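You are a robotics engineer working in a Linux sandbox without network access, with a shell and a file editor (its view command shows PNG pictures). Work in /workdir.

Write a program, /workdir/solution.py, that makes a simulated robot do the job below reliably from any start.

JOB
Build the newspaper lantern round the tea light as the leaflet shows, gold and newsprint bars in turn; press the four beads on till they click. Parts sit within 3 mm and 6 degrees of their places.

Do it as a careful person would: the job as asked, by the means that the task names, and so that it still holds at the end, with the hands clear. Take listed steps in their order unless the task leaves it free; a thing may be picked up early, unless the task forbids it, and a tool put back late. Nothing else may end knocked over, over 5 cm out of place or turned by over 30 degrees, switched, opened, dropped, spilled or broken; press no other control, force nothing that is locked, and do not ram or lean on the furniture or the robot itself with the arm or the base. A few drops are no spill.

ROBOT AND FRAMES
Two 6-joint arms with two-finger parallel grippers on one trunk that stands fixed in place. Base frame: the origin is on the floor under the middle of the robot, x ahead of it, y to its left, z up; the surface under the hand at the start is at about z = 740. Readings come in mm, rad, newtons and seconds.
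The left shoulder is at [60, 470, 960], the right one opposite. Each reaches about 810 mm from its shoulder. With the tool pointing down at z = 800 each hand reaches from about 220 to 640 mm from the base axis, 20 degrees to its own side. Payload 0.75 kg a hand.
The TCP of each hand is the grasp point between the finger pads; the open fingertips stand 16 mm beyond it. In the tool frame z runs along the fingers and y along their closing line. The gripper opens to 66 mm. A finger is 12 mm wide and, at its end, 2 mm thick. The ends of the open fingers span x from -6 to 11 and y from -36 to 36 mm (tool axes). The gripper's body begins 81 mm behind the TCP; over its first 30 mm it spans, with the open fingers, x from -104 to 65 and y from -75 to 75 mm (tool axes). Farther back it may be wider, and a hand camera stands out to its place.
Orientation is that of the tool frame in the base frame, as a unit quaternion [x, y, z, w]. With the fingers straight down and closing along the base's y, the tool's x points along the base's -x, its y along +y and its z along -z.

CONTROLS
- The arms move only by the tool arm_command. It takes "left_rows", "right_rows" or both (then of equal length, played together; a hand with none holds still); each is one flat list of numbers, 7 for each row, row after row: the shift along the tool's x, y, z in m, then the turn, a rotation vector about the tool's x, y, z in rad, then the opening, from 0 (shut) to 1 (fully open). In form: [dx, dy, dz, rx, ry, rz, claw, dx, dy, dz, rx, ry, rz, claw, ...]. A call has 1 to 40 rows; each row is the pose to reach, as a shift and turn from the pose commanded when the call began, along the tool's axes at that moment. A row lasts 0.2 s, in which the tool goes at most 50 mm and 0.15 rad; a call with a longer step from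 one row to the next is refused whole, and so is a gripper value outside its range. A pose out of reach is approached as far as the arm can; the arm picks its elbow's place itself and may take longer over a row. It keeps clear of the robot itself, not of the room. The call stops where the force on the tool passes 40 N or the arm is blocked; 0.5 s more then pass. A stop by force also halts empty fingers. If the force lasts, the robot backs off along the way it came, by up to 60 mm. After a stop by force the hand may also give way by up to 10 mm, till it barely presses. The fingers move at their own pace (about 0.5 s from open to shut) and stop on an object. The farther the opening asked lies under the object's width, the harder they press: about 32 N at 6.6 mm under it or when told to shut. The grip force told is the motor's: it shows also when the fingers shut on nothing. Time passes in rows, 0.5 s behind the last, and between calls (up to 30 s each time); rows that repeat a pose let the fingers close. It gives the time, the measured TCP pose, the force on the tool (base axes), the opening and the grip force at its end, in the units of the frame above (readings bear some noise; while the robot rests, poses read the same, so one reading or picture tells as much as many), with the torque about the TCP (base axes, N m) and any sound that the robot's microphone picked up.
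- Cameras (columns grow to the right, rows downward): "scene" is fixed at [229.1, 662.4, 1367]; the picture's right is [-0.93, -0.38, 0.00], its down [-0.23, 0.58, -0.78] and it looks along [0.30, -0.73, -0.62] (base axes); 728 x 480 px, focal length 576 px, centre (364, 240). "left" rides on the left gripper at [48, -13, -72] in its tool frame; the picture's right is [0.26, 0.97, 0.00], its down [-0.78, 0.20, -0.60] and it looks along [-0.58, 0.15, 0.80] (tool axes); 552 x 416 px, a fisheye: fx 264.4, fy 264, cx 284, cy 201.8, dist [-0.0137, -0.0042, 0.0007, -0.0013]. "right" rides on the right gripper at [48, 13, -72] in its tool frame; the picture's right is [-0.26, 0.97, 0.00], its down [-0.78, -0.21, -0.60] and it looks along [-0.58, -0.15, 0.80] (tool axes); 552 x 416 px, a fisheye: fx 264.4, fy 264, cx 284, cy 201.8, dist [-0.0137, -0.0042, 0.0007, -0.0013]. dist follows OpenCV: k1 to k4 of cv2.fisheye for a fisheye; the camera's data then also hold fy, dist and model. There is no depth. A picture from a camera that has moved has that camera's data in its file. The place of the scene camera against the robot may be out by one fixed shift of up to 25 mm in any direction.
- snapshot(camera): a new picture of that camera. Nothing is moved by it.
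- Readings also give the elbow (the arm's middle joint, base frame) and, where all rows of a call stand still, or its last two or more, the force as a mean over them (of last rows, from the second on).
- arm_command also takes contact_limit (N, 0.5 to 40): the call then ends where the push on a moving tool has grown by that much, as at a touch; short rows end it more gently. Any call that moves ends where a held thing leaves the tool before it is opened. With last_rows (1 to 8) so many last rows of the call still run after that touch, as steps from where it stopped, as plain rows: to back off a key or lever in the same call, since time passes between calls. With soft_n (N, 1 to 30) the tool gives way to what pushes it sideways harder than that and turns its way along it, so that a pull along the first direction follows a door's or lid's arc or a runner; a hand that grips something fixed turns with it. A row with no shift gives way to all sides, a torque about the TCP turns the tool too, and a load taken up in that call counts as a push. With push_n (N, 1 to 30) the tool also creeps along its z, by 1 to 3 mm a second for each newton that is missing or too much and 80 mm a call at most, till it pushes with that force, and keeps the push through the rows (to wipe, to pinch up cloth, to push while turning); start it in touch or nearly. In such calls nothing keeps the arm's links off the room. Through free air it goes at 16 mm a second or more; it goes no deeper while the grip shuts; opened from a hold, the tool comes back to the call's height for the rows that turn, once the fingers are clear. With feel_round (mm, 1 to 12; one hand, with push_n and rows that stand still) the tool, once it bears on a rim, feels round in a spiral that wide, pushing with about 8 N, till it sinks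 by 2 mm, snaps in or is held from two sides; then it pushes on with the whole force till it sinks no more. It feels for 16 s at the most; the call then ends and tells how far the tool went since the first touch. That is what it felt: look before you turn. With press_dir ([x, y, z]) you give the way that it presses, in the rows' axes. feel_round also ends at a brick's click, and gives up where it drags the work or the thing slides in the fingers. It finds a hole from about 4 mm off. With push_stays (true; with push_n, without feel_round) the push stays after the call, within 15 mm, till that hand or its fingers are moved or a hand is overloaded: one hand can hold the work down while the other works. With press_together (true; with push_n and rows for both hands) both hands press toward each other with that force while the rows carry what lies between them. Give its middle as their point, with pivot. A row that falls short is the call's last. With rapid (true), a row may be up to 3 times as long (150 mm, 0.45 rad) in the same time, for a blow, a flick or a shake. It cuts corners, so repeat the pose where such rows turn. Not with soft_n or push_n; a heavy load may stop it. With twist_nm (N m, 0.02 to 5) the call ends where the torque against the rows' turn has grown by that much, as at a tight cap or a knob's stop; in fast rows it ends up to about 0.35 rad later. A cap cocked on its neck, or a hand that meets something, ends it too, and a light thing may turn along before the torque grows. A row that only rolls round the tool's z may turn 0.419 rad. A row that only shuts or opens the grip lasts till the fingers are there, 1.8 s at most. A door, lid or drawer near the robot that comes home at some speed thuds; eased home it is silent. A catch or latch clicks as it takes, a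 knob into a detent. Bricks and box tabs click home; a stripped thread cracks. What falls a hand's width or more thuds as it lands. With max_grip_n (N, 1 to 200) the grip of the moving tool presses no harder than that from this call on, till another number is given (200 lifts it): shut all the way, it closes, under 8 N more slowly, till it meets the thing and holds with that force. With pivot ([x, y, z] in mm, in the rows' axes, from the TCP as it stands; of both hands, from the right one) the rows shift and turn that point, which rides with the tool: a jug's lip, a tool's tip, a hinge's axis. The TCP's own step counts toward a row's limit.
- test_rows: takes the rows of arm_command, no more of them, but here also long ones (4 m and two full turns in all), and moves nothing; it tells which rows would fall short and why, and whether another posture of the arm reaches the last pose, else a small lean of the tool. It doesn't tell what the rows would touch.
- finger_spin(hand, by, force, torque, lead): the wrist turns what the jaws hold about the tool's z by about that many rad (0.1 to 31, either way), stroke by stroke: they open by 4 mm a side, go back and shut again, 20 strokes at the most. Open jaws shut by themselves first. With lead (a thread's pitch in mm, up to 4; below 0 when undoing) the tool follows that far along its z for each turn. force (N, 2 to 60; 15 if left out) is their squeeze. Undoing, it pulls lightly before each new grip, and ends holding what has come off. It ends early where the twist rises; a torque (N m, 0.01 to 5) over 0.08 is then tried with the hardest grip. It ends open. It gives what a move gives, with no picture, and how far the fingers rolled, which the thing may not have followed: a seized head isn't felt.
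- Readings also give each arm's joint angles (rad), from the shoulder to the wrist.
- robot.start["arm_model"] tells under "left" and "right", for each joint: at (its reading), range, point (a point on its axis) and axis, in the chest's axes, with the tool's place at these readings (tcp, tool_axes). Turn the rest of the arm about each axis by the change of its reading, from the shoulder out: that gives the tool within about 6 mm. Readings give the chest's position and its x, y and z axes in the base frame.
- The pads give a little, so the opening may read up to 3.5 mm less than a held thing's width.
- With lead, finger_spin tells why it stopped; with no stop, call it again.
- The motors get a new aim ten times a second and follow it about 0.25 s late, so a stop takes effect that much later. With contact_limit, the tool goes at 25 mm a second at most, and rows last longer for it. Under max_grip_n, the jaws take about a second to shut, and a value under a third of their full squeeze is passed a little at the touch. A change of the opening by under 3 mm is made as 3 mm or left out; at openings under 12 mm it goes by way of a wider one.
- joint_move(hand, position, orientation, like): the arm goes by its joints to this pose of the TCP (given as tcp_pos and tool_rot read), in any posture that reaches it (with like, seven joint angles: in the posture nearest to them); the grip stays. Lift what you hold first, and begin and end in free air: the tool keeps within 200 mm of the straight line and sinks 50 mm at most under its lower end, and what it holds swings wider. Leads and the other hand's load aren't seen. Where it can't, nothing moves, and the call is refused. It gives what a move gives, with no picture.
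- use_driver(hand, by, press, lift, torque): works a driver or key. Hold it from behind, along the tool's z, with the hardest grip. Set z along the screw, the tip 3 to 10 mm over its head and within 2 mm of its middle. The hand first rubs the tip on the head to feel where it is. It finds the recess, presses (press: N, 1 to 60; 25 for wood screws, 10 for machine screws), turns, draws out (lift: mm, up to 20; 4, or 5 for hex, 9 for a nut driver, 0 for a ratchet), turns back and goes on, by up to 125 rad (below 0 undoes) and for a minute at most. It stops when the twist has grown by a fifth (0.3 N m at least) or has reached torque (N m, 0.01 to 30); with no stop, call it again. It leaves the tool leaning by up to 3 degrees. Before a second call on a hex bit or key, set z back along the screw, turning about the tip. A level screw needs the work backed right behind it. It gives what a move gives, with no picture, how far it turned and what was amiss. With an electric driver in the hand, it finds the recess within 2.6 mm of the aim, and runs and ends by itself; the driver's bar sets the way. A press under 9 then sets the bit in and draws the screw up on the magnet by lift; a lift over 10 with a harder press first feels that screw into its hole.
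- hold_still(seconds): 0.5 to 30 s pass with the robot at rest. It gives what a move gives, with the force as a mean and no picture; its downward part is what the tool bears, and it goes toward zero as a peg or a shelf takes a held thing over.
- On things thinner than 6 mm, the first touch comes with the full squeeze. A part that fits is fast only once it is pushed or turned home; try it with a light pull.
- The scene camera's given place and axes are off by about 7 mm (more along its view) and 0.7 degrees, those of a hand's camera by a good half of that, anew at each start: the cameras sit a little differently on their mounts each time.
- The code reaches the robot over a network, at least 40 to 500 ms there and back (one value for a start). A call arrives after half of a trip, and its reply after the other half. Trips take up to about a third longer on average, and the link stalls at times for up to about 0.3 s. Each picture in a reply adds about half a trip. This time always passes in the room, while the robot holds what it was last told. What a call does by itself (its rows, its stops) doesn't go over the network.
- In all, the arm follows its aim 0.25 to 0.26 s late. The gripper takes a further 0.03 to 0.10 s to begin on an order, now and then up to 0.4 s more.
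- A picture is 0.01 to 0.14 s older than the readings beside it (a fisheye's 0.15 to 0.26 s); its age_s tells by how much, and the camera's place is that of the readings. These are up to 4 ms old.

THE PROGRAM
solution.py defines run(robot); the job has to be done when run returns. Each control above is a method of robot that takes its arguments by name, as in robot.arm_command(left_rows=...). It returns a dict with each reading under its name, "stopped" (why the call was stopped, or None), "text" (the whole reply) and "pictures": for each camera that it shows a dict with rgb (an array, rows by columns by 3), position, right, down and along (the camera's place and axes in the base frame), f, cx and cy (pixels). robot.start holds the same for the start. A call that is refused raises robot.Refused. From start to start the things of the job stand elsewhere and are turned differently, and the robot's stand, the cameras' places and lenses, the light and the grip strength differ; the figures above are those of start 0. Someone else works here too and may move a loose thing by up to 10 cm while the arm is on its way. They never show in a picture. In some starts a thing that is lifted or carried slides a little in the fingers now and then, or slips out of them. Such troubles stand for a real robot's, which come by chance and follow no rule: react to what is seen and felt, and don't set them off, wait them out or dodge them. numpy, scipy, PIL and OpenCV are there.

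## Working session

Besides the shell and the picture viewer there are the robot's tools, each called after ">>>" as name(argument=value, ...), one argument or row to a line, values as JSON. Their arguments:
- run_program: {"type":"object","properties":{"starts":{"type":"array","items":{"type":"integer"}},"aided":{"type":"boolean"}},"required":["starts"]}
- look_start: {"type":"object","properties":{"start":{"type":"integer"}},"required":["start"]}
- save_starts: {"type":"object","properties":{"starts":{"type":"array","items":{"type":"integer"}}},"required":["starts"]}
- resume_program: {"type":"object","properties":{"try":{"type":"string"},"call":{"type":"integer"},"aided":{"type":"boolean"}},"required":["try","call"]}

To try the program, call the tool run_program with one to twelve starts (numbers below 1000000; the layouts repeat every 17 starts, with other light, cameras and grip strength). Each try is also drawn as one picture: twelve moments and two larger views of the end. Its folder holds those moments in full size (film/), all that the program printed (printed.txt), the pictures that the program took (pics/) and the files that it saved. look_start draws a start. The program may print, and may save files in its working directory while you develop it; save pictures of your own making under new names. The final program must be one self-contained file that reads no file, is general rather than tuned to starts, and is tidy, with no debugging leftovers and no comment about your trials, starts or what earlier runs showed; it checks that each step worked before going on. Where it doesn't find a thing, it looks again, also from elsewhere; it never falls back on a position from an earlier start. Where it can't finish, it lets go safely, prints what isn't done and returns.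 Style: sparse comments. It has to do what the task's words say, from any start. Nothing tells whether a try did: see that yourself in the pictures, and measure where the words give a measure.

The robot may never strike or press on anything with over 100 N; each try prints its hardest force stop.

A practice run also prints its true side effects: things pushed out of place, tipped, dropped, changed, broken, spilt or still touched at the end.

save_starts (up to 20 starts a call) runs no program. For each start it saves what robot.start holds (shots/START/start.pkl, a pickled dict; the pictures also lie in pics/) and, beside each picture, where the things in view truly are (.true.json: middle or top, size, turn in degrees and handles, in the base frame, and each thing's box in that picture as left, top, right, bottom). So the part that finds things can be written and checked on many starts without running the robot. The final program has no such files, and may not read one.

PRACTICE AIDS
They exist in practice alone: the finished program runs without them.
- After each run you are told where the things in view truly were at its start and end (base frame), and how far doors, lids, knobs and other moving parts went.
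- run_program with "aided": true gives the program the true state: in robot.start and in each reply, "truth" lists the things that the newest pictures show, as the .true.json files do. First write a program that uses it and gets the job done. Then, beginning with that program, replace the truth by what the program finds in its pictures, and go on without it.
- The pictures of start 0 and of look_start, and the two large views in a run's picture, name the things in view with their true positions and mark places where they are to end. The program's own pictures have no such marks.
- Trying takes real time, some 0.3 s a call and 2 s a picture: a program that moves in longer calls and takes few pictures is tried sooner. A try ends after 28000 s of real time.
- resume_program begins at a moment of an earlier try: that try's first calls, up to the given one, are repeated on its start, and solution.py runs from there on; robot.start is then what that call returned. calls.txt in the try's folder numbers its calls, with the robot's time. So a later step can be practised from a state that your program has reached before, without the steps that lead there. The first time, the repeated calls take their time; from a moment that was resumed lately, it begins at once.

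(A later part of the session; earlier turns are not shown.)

```bash
cd /workdir && cat src/e_arm.py src/f_room.py
```

```text
# ---------------------------------------------------------------- arms

UPPER_ARM, ELBOW_BEND, FOREARM, HAND = 305.85, 0.196, 300.0, 199.7
LOWEST = np.array([-2.9, -1.7, 0.55, -2.9, 0.3, -2.9])
HIGHEST = np.array([2.9, 1.15, 2.9, 2.9, 2.1, 2.9])
DOWN = ry(np.pi)
GAPE = 66.0
# How far the command must lead each joint against friction and sag: when it falls and when it rises.
LEADS = np.array([[-2.5, -54, -13, -2, -3, -2], [2.5, -6, -1, 2, 3, 2]]) / 1000
LEAST_RUN = np.array([0.45, 1.3, 1.1, 0.9, 0.9, 0.9]) / 1000  # for each mm of a run-up
STIFFNESS = np.array([200, 200, 200, 60, 60, 20])  # N m per rad


def forward(side, q):
    """The tool's pose in the base frame. side is 1 for the left arm and -1 for the right."""
    turret = rz(-side * q[0])
    forearm = turret @ ry(q[1] + q[2])
    tool = forearm @ rz(-side * q[3]) @ ry(q[4]) @ rz(-side * q[5])
    wrist = (60, side * 470, 960) + UPPER_ARM * turret @ ry(q[1] + ELBOW_BEND)[:, 2] + FOREARM * forearm[:, 2]
    return pose(tool, wrist + HAND * tool[:, 2])


def backward(side, tools):
    """Joint angles for one pose or many, elbow up; a pose out of reach gives a straight elbow."""
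    x, y, z = np.moveaxis(tools[..., :3, 3] - HAND * tools[..., :3, 2] - (60, side * 470, 960), -1, 0)
    heading, out = np.arctan2(y, x), np.hypot(x, y)
    bend = np.arccos(np.clip((out ** 2 + z ** 2 - UPPER_ARM ** 2 - FOREARM ** 2) / (2 * UPPER_ARM * FOREARM), -1, 1))
    lean = np.arctan2(out, z) - np.arctan2(FOREARM * np.sin(bend), UPPER_ARM + FOREARM * np.cos(bend))
    ch, sh, c, s = (a[..., None] for a in (np.cos(heading), np.sin(heading), np.cos(lean + bend), np.sin(lean + bend)))
    ahead = ch * tools[..., 0, :3] + sh * tools[..., 1, :3]
    across = ch * tools[..., 1, :3] - sh * tools[..., 0, :3]
    under, along = c * ahead - s * tools[..., 2, :3], s * ahead + c * tools[..., 2, :3]
    return np.stack([-side * heading, lean - ELBOW_BEND, bend + ELBOW_BEND,
                     -side * np.arctan2(across[..., 2], under[..., 2]), np.arccos(np.clip(along[..., 2], -1, 1)),
                     -side * np.arctan2(along[..., 1], -along[..., 0])], -1)


def slopes_of(function, values):
    """How a pose changes, in its own frame, with each of the values it depends on."""
    back = inv(function(values))
    return np.array([twist(back @ function(values + step)) for step in np.eye(len(values)) * 1e-5]).T / 1e-5


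def between(a, b, share):
    return pose(a[:3, :3] @ rot(share * rotvec(inv(a) @ b)), a[:3, 3] + share * (b[:3, 3] - a[:3, 3]))


def raised(tools, rise):
    """Tool poses drawn back as steeply as the slot between the fingers allows."""
    across, tools = tools[..., :3, 1], tools.copy()
    tools[..., :3, 3] += rise * unit(UP - across * across[..., 2:])
    return tools


class Gauge:
    """Kalman filter for an arm's errors: its stand, joint zeros, tool, and a rest that fades as the arm moves."""

    REST = np.square([1.0, 1.0, 1.0, 0.005, 0.005, 0.005])

    def __init__(self, side, site):
        self.side, self.site, self.anchor = side, site, np.zeros(6)
        self.errors = np.zeros(24)
        self.spread = np.diag(np.r_[np.square([25, 25, 8, 0.01, 0.01, 0.1, 0.02, 0.02, 0.03, 0.05, 0.05, 0.05,
                                               1.5, 1.5, 1.5, 0.008, 0.008, 0.008]), self.REST])

    @property
    def base(self):
        return untwist(self.errors[:6]) @ inv(self.site)

    def fade(self, q):
        return np.exp(-np.linalg.norm((q - self.anchor) * [2, 2, 2, 1, 1, 0.7]))

    def tool(self, q, errors=None):
        """The true tool pose in the site frame at these joint readings."""
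        e = self.errors if errors is None else errors
        return (untwist(e[:6]) @ inv(self.site) @ forward(self.side, q + e[6:12])
                @ untwist(e[12:18] + self.fade(q) * e[18:]))

    def joints(self, tools, rest=0.0):
        e = self.errors
        return backward(self.side, inv(self.base) @ tools @ inv(untwist(e[12:18] + rest * e[18:]))) - e[6:12]

    def exact_joints(self, tool):
        return self.joints(tool, self.fade(self.joints(tool)))

    def doubt(self, q):
        """Moves the filter to these readings and gives the spread of the tool's pose there."""
        keep = np.r_[np.ones(18), np.full(6, self.fade(q))]
        self.errors, self.anchor = self.errors * keep, q
        self.spread = self.spread * np.outer(keep, keep) + np.diag(np.r_[np.zeros(18), self.REST * (1.03 - keep[-1] ** 2)])
        slopes = slopes_of(lambda e: self.tool(q, e), self.errors)
        return slopes @ self.spread @ slopes.T

    def learn(self, q, tool, spread):
        """Takes in the pose and spread that a picture gave, starting from doubt(q)."""
        slopes = slopes_of(lambda e: self.tool(q, e), self.errors)
        before = slopes @ self.spread @ slopes.T
        gain = self.spread @ slopes.T @ np.linalg.inv(before)
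        for _ in range(3):
            self.errors = self.errors + gain @ twist(inv(self.tool(q)) @ tool)
        self.spread = self.spread - gain @ (before - spread) @ gain.T


class Hand:
    """An arm with its gripper and camera. Poses are true ones, in the site frame."""

    def __init__(self, robot, name):
        self.robot, self.name, self.side = robot, name, 1 if name == 'left' else -1
        self.gauge, self.opening, self.clicked = Gauge(self.side, pose()), GAPE, False
        self.read(robot.start)
        self.mount = self.told_mount = inv(forward(self.side, self.q)) @ camera_of(robot.start['pictures'][name])
        self.aim, self.trim, self.tried, self.synced, self.load = self.q, np.zeros(6), 0, False, None

    def read(self, reply):
        self.stopped = reply['stopped'] or ('the arm fell short' if 'out of reach' in reply['text'] else None)
        self.width = reply[self.name + '_width']
        self.listen(reply)
        told = pose(Rotation.from_quat(reply[self.name + '_tool_rot']).as_matrix(), reply[self.name + '_tcp_pos'])
        q = np.delete(reply[self.name + '_joint angles'], 2)
        weights = np.array([0.01, 0.01, 0.01, 1, 1, 1])
        slopes = slopes_of(lambda j: forward(self.side, j), q) * weights[:, None]
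        rest = twist(inv(forward(self.side, q)) @ told) * weights
        self.q = q + np.linalg.solve(slopes.T @ slopes + np.eye(6), slopes.T @ rest)
        if self.stopped:
            self.aim, self.synced = self.q, False

    def listen(self, reply):
        self.clicked |= bool(re.search('heard.*(snap|click)', reply['text']))

    @property
    def tool(self):
        return self.gauge.tool(self.q)

    def snapshot(self):
        time.sleep(0.4)  # a picture is older than its readings, so the arms must have been at rest that long
        self.listen(reply := self.robot.snapshot(camera=self.name))
        picture = reply['pictures'][self.name]
        self.q = backward(self.side, camera_of(picture) @ inv(self.told_mount))
        return picture

    def take(self, part, hold, grasp):
        self.load, part.hand, part.hold, part.grasp = part, self, hold, grasp

    def let_go(self):
        part, self.load = self.load, None
        part.rest, part.hand = part.place, None

    def leave_in(self, seat):
        self.load.seat, self.load.giver, self.load.clicked = seat, self, self.clicked
        self.let_go()

    def sync(self):
        if not self.synced:
            self.jump(self.aim)

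    def jump(self, q):
        """Goes to joint readings by an absolute move, after which the commanded pose is known."""
        goal, self.aim, self.synced = forward(self.side, q), q, True
        self.read(self.robot.joint_move(hand=self.name, position=goal[:3, 3].tolist(),
                                        orientation=Rotation.from_matrix(goal[:3, :3]).as_quat().tolist(),
                                        like=np.insert(q, 2, 0).tolist()))

    def send(self, aims, **limits):
        """Plays commanded joint angles as rows; False if the robot stopped on the way."""
        goals, last = [], forward(self.side, self.aim)
        for aim in aims:
            goal = forward(self.side, aim)
            step = twist(inv(last) @ goal)
            count = int(max(np.linalg.norm(step[:3]) / 48, np.linalg.norm(step[3:]) / 0.145)) + 1
            goals += [between(last, goal, (i + 1) / count) for i in range(count)]
            last = goal
        for start in range(0, len(goals), 40):
            back, batch = inv(forward(self.side, self.aim)), goals[start:start + 40]
            rows = [np.r_[twist(back @ goal) / [1000, 1000, 1000, 1, 1, 1], self.opening / GAPE] for goal in batch]
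            self.aim = backward(self.side, batch[-1])
            self.read(self.robot.arm_command(**{self.name + '_rows': np.round(rows, 7).ravel().tolist()}, **limits))
            if self.stopped:
                return False
        return True

    def follow(self, path):
        """Takes the joint readings along a path, leading each joint by its friction."""
        aims, last, aim = [], self.q, self.aim
        for q in path:
            moving = np.abs(q - last) > 0.001
            aim = np.where(moving, q + self.trim + np.where(q > last, LEADS[1], LEADS[0]), aim)
            last = np.where(moving, q, last)
            aims.append(aim)
        return self.send(aims)

    def straight(self, start, goal, step):
        move = twist(inv(start) @ goal)
        count = int(max(np.linalg.norm(move[:3]), 300 * np.linalg.norm(move[3:])) / step) + 1
        return [self.gauge.exact_joints(between(start, goal, (i + 1) / count)) for i in range(count)]

    def line(self, goal, step):
        self.follow(self.straight(self.tool, goal, step))

    def run_up(self, goal, length):
        """Joint readings for coming down to a pose such that each joint slides, and always from the same side."""
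        q, above = self.gauge.exact_joints(goal), raised(goal, length)
        away = self.gauge.exact_joints(above) - q
        away = np.where(away < -0.001, -1, 1) * np.maximum(np.abs(away), length * LEAST_RUN)
        away[1] = -abs(away[1])
        return self.straight(self.tool, above, 20)[:-1] + [q + away * share for share in (1, 1, 0.75, 0.5, 0.3, 0.13, 0)]

    def settle(self, goal, point, within, tries, length=9):
        """Comes down to a pose, again and again if need be, and learns by how much to aim off.

        If something holds the tool up, it stays just above that, and tells how far above the pose.
        """
        level, high, sunk, rise = unit(goal[:3, 1] * [1, 1, 0]), np.inf, 0.0, 0.0
        for attempt in range(tries + 1):
            if (attempt == tries and not rise) or not self.follow(self.run_up(goal, length)):
                break
            miss = carry(self.tool, point) - carry(goal, point)
            log('    settle', miss)
            # Much of a small miss is chance, so the misses at one place are averaged.
            self.tried, gross = self.tried + 1, np.clip(miss, -4, 4)
            step = -gross / (self.tried + 1.7) - 0.5 * (gross - np.clip(gross, -1.6, 1.6))
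            step[2] = -gross[2] * (0.5 if attempt else 0.7)
            if miss[2] > max(within[2], high - 0.25) and not rise:
                rise, step[2], goal = miss[2] + 0.4, -sunk, shift(z=miss[2] + 0.4) @ goal
                log('    held up', rise)
            self.trim += self.steps_for(step, point)
            high, sunk = miss[2] if miss[2] > within[2] else np.inf, sunk + step[2]
            if np.all(np.abs([miss @ np.cross(level, UP), miss @ level, miss[2]]) < within):
                break
        return rise

    def slopes(self, point):
        """How a point of the tool moves, and how the tool turns, in the site's axes with each joint."""
        slopes = slopes_of(lambda q: self.gauge.tool(q) @ shift(*point), self.q)
        return np.vstack([self.tool[:3, :3] @ slopes[:3], self.tool[:3, :3] @ slopes[3:]])

    def steps_for(self, move, point):
        slopes = self.slopes(point) * np.array([1, 1, 1, 100, 100, 100])[:, None]
        return np.linalg.solve(slopes.T @ slopes + 400 * np.eye(6), slopes.T @ np.r_[move, 0, 0, 0])

    def stir(self, point, toward):
        """Circles a point of the tool about a spot beside it, by the wrist alone, whose joints give way most easily."""
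        per_mm = np.linalg.pinv(self.slopes(point)[:2, 3:5], 0.2)
        sizes = np.r_[np.linspace(1.4, 2.6, 7), np.linspace(2.6, 0, 13)]
        self.send([self.aim + np.r_[0, 0, 0, per_mm @ (toward + size * rz(k * TAU / 8)[:2, 0]), 0] for k, size in enumerate(sizes)])

    def grip(self, opening, force=200):
        self.opening = float(np.clip(opening, 0, GAPE))
        self.send([self.aim], max_grip_n=force)


def camera_of(picture):
    axes = Rotation.from_matrix(np.c_[picture['right'], picture['down'], picture['along']]).as_matrix()
    return pose(axes, picture['position'])


# ---------------------------------------------------------------- room to move

def balls(points, radius):
    points = np.vstack(points)
    return np.c_[points, np.full(len(points), radius)]


def circle(radius, count, x=0.0, y=0.0, z=0.0):
    a = np.arange(count) * TAU / count
    return np.c_[x + radius * np.cos(a), y + radius * np.sin(a), np.full(count, z)]


def rim(xs, ys, z):
    corners = np.array([(xs[i], ys[j], z) for i, j in ((0, 0), (0, 1), (1, 1), (1, 0), (0, 0))])
    return [np.linspace(a, b, int(np.linalg.norm(b - a) / 7)) for a, b in zip(corners, corners[1:])]


def moved(place, bulk):
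    return np.c_[carry(place, bulk[:, :3]), bulk[:, 3]]


FITTINGS = np.vstack([
    balls([np.linspace((*p, FOOT_TOP), (*p, POST_TOP - POST_RADIUS), 16) for p in POSTS], POST_RADIUS),
    balls([peg.centre + 2 * UP for peg in PEGS], 3.5),
    balls([(x, y, 3) for x in (20, 80) for y in (-180, -240)], 3),
    balls(rim((-58, 58), (-58, 58), FOOT_TOP - 2) + [circle(23, 24, z=FOOT_TOP + 2)], 2)])
TOWER = [box((-52, 52), (-52, 52), (0, POST_TOP), BROWN)]
BOARD_RIM = balls(rim((-158, 118), (-278, 278), -2), 2)

PALM = [box((-20, 20), (-76, 76), (-105, -81), BLACK), box((20, 65), (-28, 28), (-105, -74), BLACK),
        box((-120, -20), (-22, 22), (-140, -95), BLACK), box((-42, 32), (-35, 35), (-230, -105), BLACK)]
ARM_BULK = np.vstack([balls([(0, y, z) for y in (-30, 30) for z in (5, -25, -55)], 28),
                      balls([(0, y, -95) for y in (-55, 0, 55)] + [(x, 0, -105) for x in (-95, -50, 40)], 36),
                      balls([(0, 0, z) for z in (-140, -180, -220)], 45)])
TIP = np.array([4.5, 0.0, 16.0])
DECK_CORNER = (200, np.inf, 855)


def beyond_board(x, y):
    return np.maximum(np.abs(x + 20) - 140, np.abs(y) - 280)


def beyond_foot(x, y):
    return np.maximum(np.abs(x), np.abs(y)) - FOOT_HALF


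def floor_height(x, y):
    return np.where(beyond_foot(x, y) < 0, FOOT_TOP, np.where(beyond_board(x, y) < 0, 0, -BOARD_THICK))


def gripper_gap(tools, width, bulk):
    """How far the gripper stays from a set of balls, for each of many tool poses. Its far parts get a margin."""
    hulls = [(hull, side * width / 2, margin) for side in (-1, 1) for hull, margin in zip(FINGERS[side], (0, 2))]
    hulls += [(hull, 0, 8) for hull in PALM]
    local = (bulk[None, :, :3] - tools[:, None, :3, 3]) @ tools[:, :3, :3]
    gap = np.full(len(tools), 80.0)
    for hull, y, margin in hulls:
        points = local - (0, y, 0)
        row, column = np.nonzero(np.sum((points - hull.centre) ** 2, 2) < (hull.bound + 35 + bulk[:, 3]) ** 2)
        away = (points[row, column] @ hull.planes[:, :3].T + hull.planes[:, 3]).max(1)
        np.minimum.at(gap, row, away - bulk[column, 3] - margin)
    return gap


def ground_gap(tools, width, wall, base=None):
    """How far the gripper stays from the work, from the leaflet beyond x = wall, and from the robot's own deck."""
    corners = [hull.corners for hull in PALM]
    for side, (end, root) in FINGERS.items():
        edges = np.linspace(end.corners[:4], end.corners[4:], 19)[1:6].reshape(-1, 3)
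        corners.append(np.vstack([end.corners, edges, root.corners]) + (0, side * width / 2, 0))
    corners = np.vstack(corners)
    points = corners @ tools[:, :3, :3].transpose(0, 2, 1) + tools[:, None, :3, 3]
    x, y, z = np.moveaxis(points, -1, 0)
    gap = z + BOARD_THICK
    for out, up in ((beyond_board(x, y), z), (beyond_foot(x, y), z - FOOT_TOP)):
        gap = np.minimum(gap, np.where((out > 0) & (up > 0), np.hypot(out, up), np.maximum(out, up)))
    # Fingertips may go near the ground; the palm may not.
    gap += np.where(corners[:, 2] > 0, np.minimum(2 * gap, 4), np.where(corners[:, 2] < -70, -4, 0))
    gap = np.minimum(gap, (wall + 0.7 * (z + BOARD_THICK) - x) * 0.8)
    if base is not None:
        gap = np.minimum(gap, (carry(inv(base), points) - DECK_CORNER).max(2))
    return gap.min(1)


def load_gap(places, load, bulk):
    """How far a part stays from a set of balls, for each of many poses."""
    points = load[:, :3] @ places[:, :3, :3].transpose(0, 2, 1) + places[:, None, :3, 3]
    away, index = cKDTree(bulk[:, :3]).query(points, k=2)
    return ((away - bulk[index, 3]).min(2) - load[:, 3]).min(1)


def strain(q):
    """A cost for postures in which the arm is inexact: elbow or wrist nearly straight."""
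    cost = ((np.maximum(1.0 - q[..., 2], 0) / 0.2) ** 2 + (np.maximum(0.8 - q[..., 4], 0) / 0.25) ** 2
            + 0.04 * (q[..., 3] ** 2 + q[..., 5] ** 2))
    return np.where(np.all((q > LOWEST) & (q < HIGHEST), -1), cost, np.inf)
```

```bash
cd /workdir && cat src/i_cell.py src/j_find.py
```

```text
# ---------------------------------------------------------------- moving about and looking

class Trouble(Exception):
    """A step did not go as it should."""


def dome(elevations, count):
    return np.array([rz(a) @ ry(-e)[:, 0] for e in elevations for a in np.arange(count) * TAU / count])


STEEP, SLANT, LOW, AROUND = dome((0.85, 1.1, 1.4), 8), dome((0.75, 1.0), 12), dome((0.65,), 16), dome((0.45, 0.7, 0.95), 18)
DETOURS = ((0, 0), (0, 0.2), (0.2, 0), (0, 0.4), (0.45, 0), (0.3, 0.4))


class Cell:
    """The two hands among the parts."""

    def __init__(self, robot):
        self.robot, self.hands = robot, [Hand(robot, 'left'), Hand(robot, 'right')]
        self.parts, self.lost = [], [Part(kind) for kind in KINDS for _ in range(kind.count)]
        self.foot, self.wall, self.stale, self.in_vain = pose(), 152.0, True, 0

    def other(self, hand):
        return self.hands[hand is self.hands[0]]

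    def lose(self, part, how):
        if part.hand:
            part.hand.let_go()
        part.seat, self.stale = None, True
        self.parts.remove(part)
        self.lost.append(part)
        raise Trouble(f'a {part.kind.name} {how}')

    def check(self, hand):
        """Raises if the hand has lost what it held or its last move was cut short."""
        part = hand.load
        if part and ('left the tool' in (hand.stopped or '') or hand.width < part.hold.widths[0] / 2):
            if part.goal is None or np.linalg.norm((part.place - part.goal)[:2, 3]) > 8:
                self.lose(part, 'slipped from the fingers')
            hand.leave_in(part.goal)
            hand.grip(part.hold.loose)
            raise Trouble(f'a {part.kind.name} slipped from the fingers over its place')
        if hand.stopped:
            raise Trouble(hand.stopped)

    def bulk(self, without=None):
        return np.vstack([FITTINGS, BOARD_RIM] + [p.bulk for p in self.parts if p is not without and not p.hand])

    def gap(self, hand, tools, width, bulk):
        near = cKDTree(tools[:, :3, 3]).query(bulk[:, :3], distance_upper_bound=230)[0] < np.inf
        return np.minimum(gripper_gap(tools, width, bulk[near]), ground_gap(tools, width, self.wall, hand.gauge.base))

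    def rate(self, hand, tools, widths, bulk, rises=(0,), comfort=6.0):
        """A cost for each tool pose, and for the way up from it; infinite where it won't do."""
        flat = tools.reshape(-1, 4, 4)
        cost = np.maximum(strain(hand.gauge.joints(flat)), strain(hand.gauge.joints(raised(flat, rises[-1]))) - 1)
        gap = np.full(len(flat), 80.0)
        for rise in rises:
            for width in widths:
                fit = np.flatnonzero(cost < np.inf)
                if len(fit):
                    gap[fit] = np.minimum(gap[fit], self.gap(hand, raised(flat[fit], rise), width, bulk))
                    cost[gap < 0.1 * comfort] = np.inf
        return (cost + 3 * np.maximum(1 - gap / comfort, 0) ** 2).reshape(tools.shape[:-2])

    def cheapest(self, hand, tools, fees, *terms):
        """The least sum of fee and rate among many tool poses, and its index."""
        flat, fees = tools.reshape(-1, 4, 4), np.broadcast_to(fees, tools.shape[:-2]).ravel()
        least, best = fees + strain(hand.gauge.joints(flat)), (np.inf, 0)
        for batch in np.array_split(np.argsort(least), len(flat) // 100 + 1):
            if least[batch[0]] >= best[0]:
                break
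            cost = fees[batch] + self.rate(hand, flat[batch], *terms)
            best = min(best, (cost.min(), batch[np.argmin(cost)]))
        return best[0], np.unravel_index(best[1], tools.shape[:-2])

    @staticmethod
    def arm_bulk(hand, q):
        tool, wrist = hand.gauge.tool(q), hand.gauge.tool(q * [1, 1, 1, 1, 0, 1])
        forearm = carry(tool, (0, 0, -HAND)) - np.arange(1, 6)[:, None] * 60 * wrist[:3, 2]
        load = [moved(tool @ hand.load.grasp, hand.load.kind.bulk[::8] + (0, 0, 0, 6))] if hand.load else []
        return np.vstack([moved(tool, ARM_BULK), balls([forearm], 45)] + load)

    def apart(self, hand, path, bulk):
        """The room between an arm and a set of balls, at each point of its path."""
        own = np.array([self.arm_bulk(hand, q) for q in path])
        return (np.linalg.norm(own[:, :, None, :3] - bulk[:, :3], axis=-1) - own[..., 3:] - bulk[:, 3]).min((1, 2))

    def route(self, hand, goal, opening):
        """Joint readings along a way to the goal, raised, swung out and drawn in as far as need be.

        With it comes the room to spare from the things below and from the other arm.
        The fingers go to their new opening on the middle stretch.
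        """
        count = int(np.abs((goal - hand.q) * [4, 4, 3, 2, 2, 1]).max() / 0.25) + 8
        share = np.linspace(0, 1, 2 * count + 1)[:, None]
        other, bulk, ways = self.other(hand), self.bulk(), []
        for (out, back), lift in product(DETOURS, (0, 0.05, 0.1, 0.16, 0.24, 0.34, 0.48)):
            hump = np.abs(np.sin(np.pi * share)) ** 0.8 * [-out, -lift - back, 1.2 * back, 0, 0, 0]
            path = np.clip(hand.q + (goal - hand.q) * share ** 2 * (3 - 2 * share) + hump, LOWEST, HIGHEST)
            tools = np.array([hand.gauge.tool(q) for q in path])
            gap = self.gap(hand, tools, hand.width, bulk)
            if hand.load:
                places, load = tools @ hand.load.grasp, hand.load.kind.bulk
                gap = np.minimum(gap, load_gap(places, load, bulk))
                gap = np.minimum(gap, [np.min(moved(p, load) @ [0, 0, 1, -1]) for p in places])
            elif abs(opening - hand.width) > 1:
                gap[count + 7:] = np.inf
                gap[count - 3:] = np.minimum(gap[count - 3:], self.gap(hand, tools[count - 3:], opening, bulk))
            gaps = np.array([gap, self.apart(hand, path, self.arm_bulk(other, other.q))])
            gone = np.linalg.norm(tools[:, :3, 3] - tools[[0, -1], None, :3, 3], axis=2)
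            need = np.max([np.minimum((gaps[:, [0, -1], None] + rate * gone).min(1) - 2, most)
                           for rate, most in ((0.15, 25), (0.5, 8))], 0)
            spare = ((gaps - need) * np.where(gaps < 8, 4, 1)).min(1)
            ways.append((min(*spare, 0) - 6 * (out + back + lift), path[2::2], spare))
            if spare.min() >= 0 or (spare[0] > -4 and spare[1] >= 0 and lift > 0.4):
                break
        return max(ways, key=first)[1:]

    def travel(self, hand, tool, opening=GAPE):
        goal, other = hand.gauge.exact_joints(tool), self.other(hand)
        if strain(goal) == np.inf:
            raise Trouble('a pose is out of reach')
        hand.sync()
        if not other.load and self.apart(hand, [goal], self.arm_bulk(other, other.q))[0] < 20:
            self.park(other)
        path, spare = self.route(hand, goal, opening)
        if spare[1] < -5 or spare[0] < -12:
            self.park(hand if other.load or spare[1] >= -5 else other)
            path, spare = self.route(hand, goal, opening)
        if spare.min() < -2:  # DEV
            log('  tight route', spare)
        if spare.min() < -18:
            raise Trouble('there is no free way')
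        if not hand.load and opening != hand.opening:
            path, start = path[len(path) // 2 - 1:], path[:len(path) // 2 - 1]
            hand.follow(start)
            self.check(hand)
            hand.opening = opening
        hand.trim, hand.tried = np.zeros(6), 0
        hand.follow(path)
        self.check(hand)

    def park(self, hand):
        """Takes a hand out of the way, and tells whether it had to move."""
        home = backward(hand.side, pose(DOWN, (330, hand.side * 400, 1000)))
        if np.abs(hand.q - home).max() < 0.1:
            return False
        hand.sync()
        hand.follow(self.route(hand, home, hand.opening)[0])
        self.check(hand)
        return True

    def blockers(self, hand):
        other = self.other(hand)
        return finger_bodies(hand.tool, hand.width) + finger_bodies(other.tool, other.width) + [(PALM, other.tool)]

    def bodies(self, without=None):
        return [p.body for p in self.parts if p is not without] + [(TABLE_TOP, pose())]

    def look(self, hand, picture=None):
        """Takes a picture and lets the board and the foot in it correct the arm's gauge."""
        picture = picture or hand.snapshot()
        doubt, tool = hand.gauge.doubt(hand.q), hand.tool
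        view = View(picture, tool @ hand.mount)
        sights = [(view, BOARD + FOOT, self.blockers(hand) + self.bodies())]
        sure = np.diag(doubt)[:3].max() < 5
        for reaches in ((10, 4, 4), (40, 20, 8, 4, 4))[not sure:]:
            fit = Fit(sights, pose(), doubt, reaches, hinge=tool)
            view.trusted = fit.cover > 0.6 and fit.count > 15
            if view.trusted:
                hand.gauge.learn(hand.q, inv(fit.place) @ tool, fit.spread)
                break
        view.camera, view.blockers = hand.tool @ hand.mount, self.blockers(hand)
        log('  look', hand.name, twist(inv(tool) @ hand.tool) * [1, 1, 1, 57, 57, 57], round(fit.cover, 2), fit.count)
        return view

    def fit(self, part, views, spread, reaches, hinge=np.eye(4), rise=0):
        others = self.bodies(part) + [(BOARD, pose()), (FOOT + PEGS, self.foot)]
        sights = [(view, part.kind.shape, view.blockers + others) for view in views]
        fit = (BeadFit if part.kind is BEAD else Fit)(sights, shift(z=rise) @ part.place, spread, reaches, part.place, hinge)
        log('  fit', part.kind.name, twist(inv(part.place) @ fit.place) * [1, 1, 1, 57, 57, 57], round(fit.cover, 2), fit.count)
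        return fit

    def vantage(self, hands, points, directions, distances, fees=0.0, avoid=None):
        """Brings the camera of one of the hands to see some points from one of the directions, and tells which hand."""
        target = points.mean(0)
        eyes = np.array([target + d * directions for d in distances]).reshape(-1, 3)
        fees = np.ravel([fees + np.zeros(len(directions)) + 0.7 * k for k in range(len(distances))])
        along = unit(target - eyes)
        across = unit(np.cross(along, UP + [1e-3, 0, 0]))
        frames = np.tile(np.eye(4), (len(eyes), 1, 1))
        frames[:, :3] = np.stack([np.cross(across, along), across, along, eyes], -1)
        options = [(np.inf, None, None)] * 5
        for hand in hands:
            # The target is to show just above the fingertips.
            tools = frames[:, None] @ [pose(rz(a) @ ry(0.3)) @ shift(*-hand.mount[:3, 3]) for a in np.arange(8) * TAU / 8]
            cost = 0.4 * self.rate(hand, tools, (GAPE,), self.bulk(), comfort=150) + fees[:, None]
            other = self.other(hand)
            stands = avoid or [other.q]
            bulk, there = np.vstack([self.arm_bulk(other, q) for q in stands]), other.gauge.tool(stands[0])
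            screens = finger_bodies(there, other.width) + [(PALM, there)] if other.load else []
            screens += [(TOWER, pose())] * bool(beyond_foot(*target[:2]) > 0 and self.parts)
            for i, j in zip(*np.unravel_index(np.argsort(cost, None), cost.shape)):
                if cost[i, j] >= options[-1][0]:
                    break
                hidden = cast(screens, eyes[i], unit(points - eyes[i]))[0] < np.linalg.norm(points - eyes[i], axis=1) - 3
                q = hand.gauge.exact_joints(tools[i, j])
                room = self.apart(hand, [q], bulk)[0] if other.load else np.inf
                if strain(q) < np.inf and room > 8:
                    total = cost[i, j] + 6 * hidden.mean() + 0.1 * np.abs(q - hand.q).max() + max(1.5 - room / 30, 0)
                    options = sorted(options + [(total, hand, tools[i, j])], key=first)[:-1]
        for need, (cost, hand, tool) in product((-5, -16), options):
            if hand and (not self.other(hand).load or self.route(hand, hand.gauge.exact_joints(tool), GAPE)[1].min() > need):
                log('  vantage', hand.name, round(cost, 2), hand.gauge.exact_joints(tool))
                if np.abs(hand.gauge.exact_joints(tool) - hand.q).max() > 0.1:
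                    self.travel(hand, tool)
                return hand
        if any(self.other(hand).load and self.park(hand) for hand in hands):
            return self.vantage(hands, points, directions, distances, fees[:len(directions)], avoid)
        raise Trouble('there is no view of the work')


# ---------------------------------------------------------------- finding the parts

LOOKOUTS = np.array([(x, side * y, 0.0) for side in (1, -1) for x, y in ((-90, 85), (70, 85), (70, 235), (-90, 235))])


def awkward(part):
    """Whether a part may lie otherwise than flat on the board."""
    return part.kind is BEAD or part.place[2, 2] < 0.995 or beyond_board(*part.bulk[:, :2].T).max() > -5


class Finder(Cell):
    def calibrate(self, hand):
        """Finds how the camera truly sits on the hand, from pictures of the fingers at two openings."""
        shots = [(self.robot.start['pictures'][hand.name], hand.width)]
        hand.grip(30)
        shots.append((hand.snapshot(), hand.width))
        hand.grip(GAPE)
        sights = [(View(picture, hand.mount),
                   [finger(side, [(z, xs, np.add(ys, width / 2)) for z, xs, ys in FINGER_END]) for side in (-1, 1)], [])
                  for picture, width in shots]
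        fit = Fit(sights, pose(), [3] * 3 + [0.005] * 3, (25, 10, 4, 4))
        log('calibrate', twist(fit.place), fit.cover)
        hand.mount = inv(fit.place) @ hand.mount

    def locate(self, hand):
        """Finds the board and the foot with one hand's camera, from where it is or else from elsewhere."""
        for spot in (None, (300, 210), (400, 310), (400, 120)):
            if spot:
                hand.jump(backward(hand.side, pose(ry(-0.25) @ DOWN, (spot[0], hand.side * spot[1], 1060))))
            picture = hand.snapshot() if spot else self.robot.start['pictures'][hand.name]
            hand.gauge = Gauge(hand.side, find_site(View(picture, forward(hand.side, hand.q) @ hand.mount)))
            if self.look(hand, picture).trusted:
                return
        raise Trouble('the board with the foot is not to be seen')

    def free_hands(self):
        return [hand for hand in self.hands if not hand.load]

    def lies(self, part, place, views):
        """Notes where a loose part lies, and of a bead how clear it is which way its hole points."""
        turn = part.place[:3, :3] if np.linalg.norm((place - part.place)[:3, 3]) < 15 else np.eye(3)
        part.place, part.views = place, views
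        self.wall = max(self.wall, part.bulk[:, 0].max() + 8)
        if part.kind is BEAD:
            near = sorted(views, key=lambda view: np.linalg.norm(view.camera[:3, 3] - place[:3, 3]))[:5]
            fit = self.fit(part, near, (4, 4, 1), (10,))
            hole = hole_from(signs := fit.hole_signs())
            part.place = pose(turn if hole is None else swing(-UP, hole), fit.place[:3, 3])
            part.plain = signs.max() > 0.25

    def close_views(self, place, count=2):
        """Close views of a spot, one after the other, from all round it."""
        point = place[None, :3, 3]
        directions, distances = (SLANT, (175, 205)) if count == 2 else (LOW, (150, 180))
        fees = 2 * (directions @ place[:3, 0]) ** 2 * (count == 2)
        for _ in range(count):
            view = self.look(self.vantage(self.free_hands(), point, directions, distances, fees))
            facing = unit(directions[:, :2]) @ unit(view.camera[:2, 3] - point[0, :2])
            fees = fees + 6 * ((1 + facing) / 2) ** (count - 1)
            yield view

    def study(self, part):
        """Looks more closely at a part that may lie awkwardly; at a bead till its hole shows, if it does."""
        part.studied, views, kind = True, [], part.kind
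        for view in self.close_views(part.place, 4 if kind is BEAD else 2):
            views.append(view)
            if len(views) == 2:
                score, place = lay(kind, views, spot_of(part.place))
                log('  study', kind.name, round(score, 2), twist(place))
                if score < 0.5 * kind.clear:
                    self.lose(part, 'is not where it was')
                views += part.views * bool(np.linalg.norm((place - part.place)[:3, 3]) < 12)
            if len(views) >= 2:
                self.lies(part, lay(kind, views, spot_of(place))[1], views)
                if part.plain:
                    return

    def search(self, views, thorough):
        """Looks for the lost parts in the views. If thorough, it goes and checks doubtful finds."""
        enough = max(0.85 - 0.15 * self.in_vain, 0.55)
        for kind in KINDS:
            wanted = [part for part in self.lost if part.kind is kind]
            known = np.vstack([FITTINGS] + [part.bulk for part in self.parts])
            spots = likely_spots(kind, views, known, len(wanted) + 2) if wanted else []
            for score, place in sorted((lay(kind, views, spot) for spot in spots), key=lambda find: -find[0]):
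                log('  find', kind.name, round(score, 2), twist(place))
                if not wanted or score < (enough - 0.35 if thorough else 1) * kind.clear:
                    break
                if load_gap(place[None], kind.bulk, known)[0] < -3.5:
                    continue
                seen = views
                if score < kind.clear:
                    seen = list(self.close_views(place))
                    score, place = lay(kind, seen, spot_of(place))
                    log('  closer', round(score, 2), twist(place))
                    if score < enough * kind.clear:
                        continue
                part = min(wanted, key=lambda p: np.linalg.norm((p.place - place)[:3, 3]))
                part.steady = np.linalg.norm((part.place - place)[:3, 3]) < 6
                part.studied = seen is not views and kind is not BEAD
                wanted.remove(part)
                self.lost.remove(part)
                self.parts.append(part)
                self.lies(part, place, seen)
                known = np.vstack([known, part.bulk])

    def survey(self):
        """Looks over the work surface until the lost parts are found, first near where one was last."""
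        views, points, self.stale = [], LOOKOUTS + 30 * rz(2.4 * self.in_vain)[:, 0] * bool(self.in_vain), False
        if self.parts:
            points = points[np.argsort(np.linalg.norm(points - self.lost[-1].place[:3, 3], axis=1))]
        for point in points:
            views.append(self.look(self.vantage(self.free_hands(), point[None], STEEP, (225, 255), 6 * (1 - STEEP[:, 2]))))
            if len(views) == len(points) or (self.parts and len(views) in (2, 4)):
                self.search(views, len(views) > 2)
            if not self.lost:
                break
        self.in_vain = self.in_vain + 1 if self.lost else 0
```

```bash
cd /workdir && cat lg.sh sm.sh; ./lg.sh 034_start79 385 430 . | cut -c1-260 | head -90
```

```text
#!/bin/bash
# lg.sh run [from to]: condensed log
awk -v a=${2:-0} -v b=${3:-99999} '/^----- call/{n=$3} /call [0-9]+$/{n=$NF} {if(n>=a&&n<=b)print}' runs/$1/log.txt | grep -E "${4:-^-----|=====|shut|entered|placed|TROUBLE|hole in|release cost|set down|press|!!|study|lose|confirm|closer}" | sed 's/  */ /g' | cut -c1-170
#!/bin/bash
# one line per part
for r in "$@"; do echo "#### $r"; awk '
/^=====/{printf "\n%s %s c%s %s:", call, $2, ($3=="bar"||$3=="light")?$4:$3, substr(($3=="bar"||$3=="light")?$5:$4,1,1)}
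/^----- call/{call=$3}
/^  shut/{printf " w%s", $2}
/^  offset/{printf " o"}
/^  entered/{printf " e(%s,%.1f)", $2, $3-$4}
/^  placed/{printf " p(%s,%s)", $2, $3}
/^  press/{printf " P%s:%s", $2, substr($7,1,1)}
/held up/{printf " H%s", $3}
/tight route/{printf " [%s]", $0}
/release cost/{printf " rc%s", $3}
/^TROUBLE/{sub(/TROUBLE a /,""); printf " {%s}", $0}
/^  !!/&&!/snap/{printf " <%s>", substr($0,6,90)}
END{print ""}' runs/$r/log.txt | sed 's/  */ /g' | cut -c1-260; done
 [-49.21 -93.14 7.8 ] TRUE [-49. -93. 8.] yaw 86 tilt 0 call 386
 settle [2.01 1.97 1.83]
 settle [-0.02 0.91 1.17]
 look right [-0.01 0. 0.13 -0.01 0. -0. ] 0.97 29
 fit bead [ 0.02 -0.15 -0.15 0. 0. 0. ] 1.0 16
 [-49.19 -93.28 7.65] TRUE [-49. -93. 8.] yaw 86 tilt 0 call 390
 there -1.28 2.13 1
 shut 16.2 [ 1.28 -1.12 0.87 -0.37 -0.01 0.33]
 look right [ 0.63 0.03 -0.06 -0.06 0.01 0.07] 0.96 55
 fit bead [0.18 1.53 3.47 0. 0. 0. ] 0.99 16
 [-51.12 -94.77 54.37] TRUE [-51. -95. 55.] yaw 89 tilt 17 call 393
 vantage left 1.67 [ 0.66 0.53 1.88 1.76 0.91 -1.53]
 look left [-0.02 -0.14 -0.03 0. 0.03 -0.05] 0.83 46
 fit bead [-0.91 -1.95 0.66 0. 0. 0. ] 1.0 16
 [-104.7 -0.78 130.11] TRUE [-105. -2. 129.] yaw 86 tilt 79 call 396
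 hole 0.57 [ 0.11 -0.11 0.99]
 hole in tool [ 0.11 -0.12 0.99] expected [ 0.15 -0. 0.99]
 release cost 0.6 True
 vantage left 1.88 [0.33 0.77 1.43 1.39 1.41 1.68]
 look left [-0.06 -0.03 0.54 0.05 0.04 -0.07] 0.97 169
 look right [ 1.21 1.03 -0.57 0.27 -0.11 0.05] 0.93 100
 fit bead [-0.07 0.33 0.14 0. 0. 0. ] 0.99 32
 [-44.64 44.3 111.37] TRUE [-43. 44. 111.] yaw 23 tilt 11 call 401
 foot [ 0.38 -0.03 0.01 -0. 0. 0.04] part [-44.64 44.3 111.37 -0.4 -0.05 119.73]
 settle [ 0.42 -0.62 -1.21]
 settle [0.43 0.15 1.43]
 look left [-0.01 -0.02 0.05 0.01 -0.02 -0.02] 0.96 161
 look right [ 0.23 0.4 -0.22 0.04 -0.1 0.05] 0.91 92
 fit bead [0.05 0.1 0.12 0. 0. 0. ] 1.0 32
 [-42.24 42.58 102.25] TRUE [-40. 42. 102.] yaw 23 tilt 11 call 405
 foot [ 0.1 -0.06 -0. 0. 0. 0.03] part [-42.24 42.58 102.25 -0.1 -0.04 119.14]
 offset [ 0.74 13.25] moved [-0.17 -0.02 -0.13]
 look left [ 0.04 0.07 -0. -0.01 0.01 -0.04] 0.94 158
 look right [ 0.32 0.04 -0.11 0.05 -0.04 0.03] 0.92 97
 fit bead [-0.05 -0.06 0.43 0. 0. 0. ] 1.0 32
 [-40.9 44.66 98.22] TRUE [-38. 44. 98.] yaw 23 tilt 18 call 408
 foot [ 0.11 0.04 -0. -0. 0. -0.01] part [-40.9 44.66 98.22 -0.23 -0.79 119.48]
 entered 2.8 9.22 9.0
 look left [ 0.04 -0.06 -0.04 -0. 0.01 -0.02] 0.94 155
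 look right [-0.06 0.18 0.04 0.02 -0.02 0.03] 0.84 87
 fit bead [-0.01 -0.1 -0.16 0. 0. 0. ] 1.0 32
 [-44.64 43.39 93.65] TRUE [-42. 43. 93.] yaw 23 tilt 19 call 411
 foot [ 0.03 -0.32 0.01 -0. 0. 0.23] part [-44.64 43.39 93.65 -0.43 0.36 119.79]
 entered 3.13 4.63 9.0
 look left [-0. -0.03 -0. -0. 0. -0. ] 0.96 158
 look right [-0.13 0.22 0.12 0.03 0. 0.02] 0.87 95
 fit bead [0. 0.03 0.04 0. 0. 0. ] 1.0 32
 [-44.51 43.83 93.27] TRUE [-42. 43. 93.] yaw 24 tilt 20 call 414
 foot [ 0. -0.17 0.01 -0. 0. 0.2 ] part [-44.51 43.83 93.27 -1.43 0.47 120.25]
 entered 3.2 4.27 9.0
TROUBLE a bead does not go into its place
----- call 415 sim 906 real 1551
 look right [ 0.26 -0.17 0.07 0.03 0.02 -0.01] 0.67 69
 fit bead [0.05 0.22 0.37 0. 0. 0. ] 1.0 16
 [-42.56 40.13 100.7 ] TRUE [-40. 40. 100.] yaw 23 tilt 20 call 416
 vantage left 1.67 [0.68 0.66 1.99 2.23 1.2 2.75]
 look left [0. 0. 0. 0. 0. 0.] 0.04 1
 fit bead [2.11 1.99 1.36 0. 0. 0. ] 1.0 16
 [-105.62 0.13 129.76] TRUE [-105. 0. 130.] yaw 84 tilt 67 call 419
 hole 0.74 [ 0.2 -0.34 0.92]
 hole in tool [ 0.21 -0.32 0.93] expected [ 0.11 -0.12 0.99]
 release cost 2.4 False
 set down 3.0 [ -95. -100. 8.05 -0. 0.46 1.95]
 look right [-0.47 -0.12 0.46 -0.01 0.1 -0.05] 0.97 68
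 settle [1.12 0.54 1.51]
 lose TRUE [ -97. -102. 8.] yaw 1 tilt 0
TROUBLE a bead was set down
 vantage right 0.39 [0.65 0.36 1.64 0.26 1.22 0.55]
 look right [-0.28 -0.06 -0.03 0.01 0.03 0.01] 0.89 169
 vantage right 0.38 [0.51 0.24 1.8 0.03 1.31 0.53]
 look right [ 0.04 0.19 -0.07 -0.02 0. -0.04] 1.0 146
 find bead 0.58 [ -95.5 -102. 7. 0. 0. 0. ]
 fit bead [-1.76 0.32 0.39 0. 0. 0. ] 0.97 32
 [ -97.26 -101.68 7.39] TRUE [ -97. -102. 8.] yaw 1 tilt 0 call 429
 hole 0.0 [0.7 0.65 0.29]
 lies bead [ -97.26 -101.68 7.39] yaw 115 tilt 22 TRUE [ -97. -102. 8.] yaw 1 tilt 0
----- call 429 sim 942 real 1677
 vantage right 0.91 [ 0.6 0.71 1.48 -0.76 0.75 1.53]
 look right [-0.12 0.18 0.09 -0.03 -0.03 -0.02] 1.0 107
 vantage right 1.43 [0.04 0.8 1.52 1.35 0.87 2.39]
 look right [ 0.26 -0.23 0.85 0.06 -0.08 -0.09] 0.81 97
 study bead 0.57 [ 158.02 -178.05 -5. 0. 0. 0. ]
 fit bead [-1.11 -0.34 2.34 0. 0. 0. ] 0.94 80
```

```bash
cd /workdir && cat aided.py st.py; cat x_full.py; ls runs/034_start79 | head -20
```

```text
# dev scaffolding: truth, logging
import sys,pickle,time; sys.path.insert(0,'/workdir')
import lib
from lib import *
np.set_printoptions(precision=2,suppress=True,linewidth=200)
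KIND={'gold bar':GOLD_BAR,'newsprint bar':NEWS_BAR,'bangle crown':CROWN,'battery tea light':LIGHT,'top bead':BEAD}
BYNAME={k.name:k for k in KIND.values()}
def truth(tr,S): return [(KIND[t['name']],pose(rz(np.radians(t['yaw'])),np.array(t['centre'])-S[:3,3]+[0,0,{LIGHT:-18}.get(KIND[t['name']],0)]),t['tilt']) for t in tr if t['name'] in KIND]
LOG=[None]; CUR=[None]
def flog(*a):
    if LOG[0]: print(*[round(float(x),2) if isinstance(x,(float,np.floating)) else (np.array(x) if isinstance(x,tuple) else x) for x in a],file=LOG[0],flush=True)
lib.log=flog
class Spy:
    def __init__(s,robot):
        s.r=robot; s.Refused=robot.Refused; s.start=robot.start; s.truth=robot.start.get('truth',[]); s.n=0; s.t=robot.start.get('time_s',0); s.events=[]
        if s.t!=0 or 'left_width' not in s.start: s.start=pickle.load(open('/workdir/shots/0/start.pkl','rb'))
    def __getattr__(s,name):
        def f(**k):
            r=getattr(s.r,name)(**k); s.truth=r.get('truth',s.truth); s.n+=1; s.t=r.get('time_s',s.t)
            t=[l for l in r['text'].split('\n') if 'hear' in l]
            if t or r.get('stopped'): flog('  !!',s.n,name,r.get('stopped'),t); s.events.append((s.n,(r.get('stopped') or '')[:60],t))
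            return r
        return f
SEATS=[s for k,ss in STEPS for s in ss]
HOLDS=[h for k in KINDS for h in k.holds]+[ANYHOW]
class Pk(pickle.Pickler):
    def persistent_id(s,o):
        if isinstance(o,Kind): return ('k',o.name)
        if isinstance(o,Hold): return ('h',HOLDS.index(o))
        if isinstance(o,Spy): return ('r',0)
        if isinstance(o,View): return ('v',0)
        if isinstance(o,np.ndarray):
            for i,x in enumerate(SEATS):
                if x is o: return ('s',i)
class Up(pickle.Unpickler):
    def persistent_load(s,p): return {'k':lambda:BYNAME[p[1]],'h':lambda:HOLDS[p[1]],'r':lambda:s.robot,'v':lambda:None,'s':lambda:SEATS[p[1]]}[p[0]]()
class Dev(Builder):
    """The real program; the truth, if there, is only logged."""
    def __init__(s,robot):
        LOG[0]=open('log.txt','w'); super().__init__(Spy(robot)); s.book=[]; s.t0=time.time(); s.S=None; s.notes=[]
        F=[t['centre'] for t in s.robot.truth if t['name']=='lantern foot']
        if F: s.S=shift(F[0][0],F[0][1],752)
    def say(s,part,P=None):
        P=part.place if P is None else P
        T=[t for t in truth(s.robot.truth,s.S) if t[0] is part.kind] if s.S is not None else []
        if not T: return ''
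        k,p,t=min(T,key=lambda a:np.linalg.norm(a[1][:3,3]-P[:3,3])); return f"TRUE {p[:3,3]} yaw {np.degrees(yaw_of(p)):.0f} tilt {t}"
    def fit(s,part,*a,**k):
        f=super().fit(part,*a,**k); flog('     ',f.place[:3,3],s.say(part,f.place),'call',s.robot.n); return f
    def lies(s,part,*a):
        super().lies(part,*a); flog('  lies',part.kind.name,part.place[:3,3],'yaw %.0f tilt %.0f'%(np.degrees(yaw_of(part.place)),np.degrees(np.arccos(part.place[2,2].clip(-1,1)))),s.say(part))
    def lose(s,part,how):
        s.notes.append(f'{part.kind.name} {how} @{s.robot.n}'); flog('  lose',s.say(part)); super().lose(part,how)
    def look(s,h,*a):
        v=super().look(h,*a)
        s.book.append(dict(n=s.robot.n if not a else 0,h=h.name,cam=dict(f=v.focal[0],fy=v.focal[1],cx=v.centre[0],cy=v.centre[1],dist=v.dist),camera=v.camera,tools=[x.tool for x in s.hands],widths=[x.width for x in s.hands],truth=s.robot.truth,S=s.S,foot=s.foot,parts=[(p.kind.name,p.place,p.hand and p.hand.name) for p in s.parts]))
        return v
    def advance(s,kind,seats):
        flog('----- call',s.robot.n,'sim %.0f real %.0f'%(s.robot.t,time.time()-s.t0)); s.dump(f'st{s.robot.n}.pkl'); s.save()
        super().advance(kind,seats)
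    def dump(s,name):
        with open(name,'wb') as f: Pk(f).dump(({k:v for k,v in s.__dict__.items() if k not in('book','t0')},s.robot.n))
    def restore(s,name):
        u=Up(open(name,'rb')); u.robot=s.robot; d,s.robot.n=u.load(); s.__dict__.update(d)
        for p in s.parts+s.lost: p.views=[]
    def save(s): pickle.dump(s.book,open('log.pkl','wb'))
    def prepare(s):
        for h in s.hands: s.calibrate(h); s.locate(h)
    def go(s,f):
        import traceback
        try: f(); print('END ok',end=' ')
        except (Trouble,s.robot.Refused) as t: print('GAVE UP',t,end=' ')
        except Exception: print(traceback.format_exc()[-900:]); flog(traceback.format_exc())
        try: s.leave()
        finally: s.save()
        print('sim %.0f real %.0f'%(s.robot.t,time.time()-s.t0),s.notes)
# load a dumped builder state offline
from aided import *
import lib
class Rb:
    class Refused(Exception): pass
    n=0; truth=[]
def state(run,n):
    b=Builder.__new__(Builder); u=Up(open(f'/workdir/runs/{run}/st{n}.pkl','rb')); u.robot=Rb; d,_=u.load(); b.__dict__.update(d); return b
import sys; sys.path.insert(0,'/workdir')
from aided import *
CAP=3900
class X(Dev):
    def advance(s,kind,seats):
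        if time.time()-s.t0>CAP: raise s.robot.Refused('cap')
        super().advance(kind,seats)
def run(robot):
    b=X(robot)
    def job(): b.prepare(); b.build()
    b.go(job)
calls.txt
film
film.png
log.pkl
log.txt
pics
printed.txt
solution.py
st118.pkl
st120.pkl
st143.pkl
st145.pkl
st173.pkl
st175.pkl
st202.pkl
st204.pkl
st211.pkl
st233.pkl
st235.pkl
st24.pkl
```

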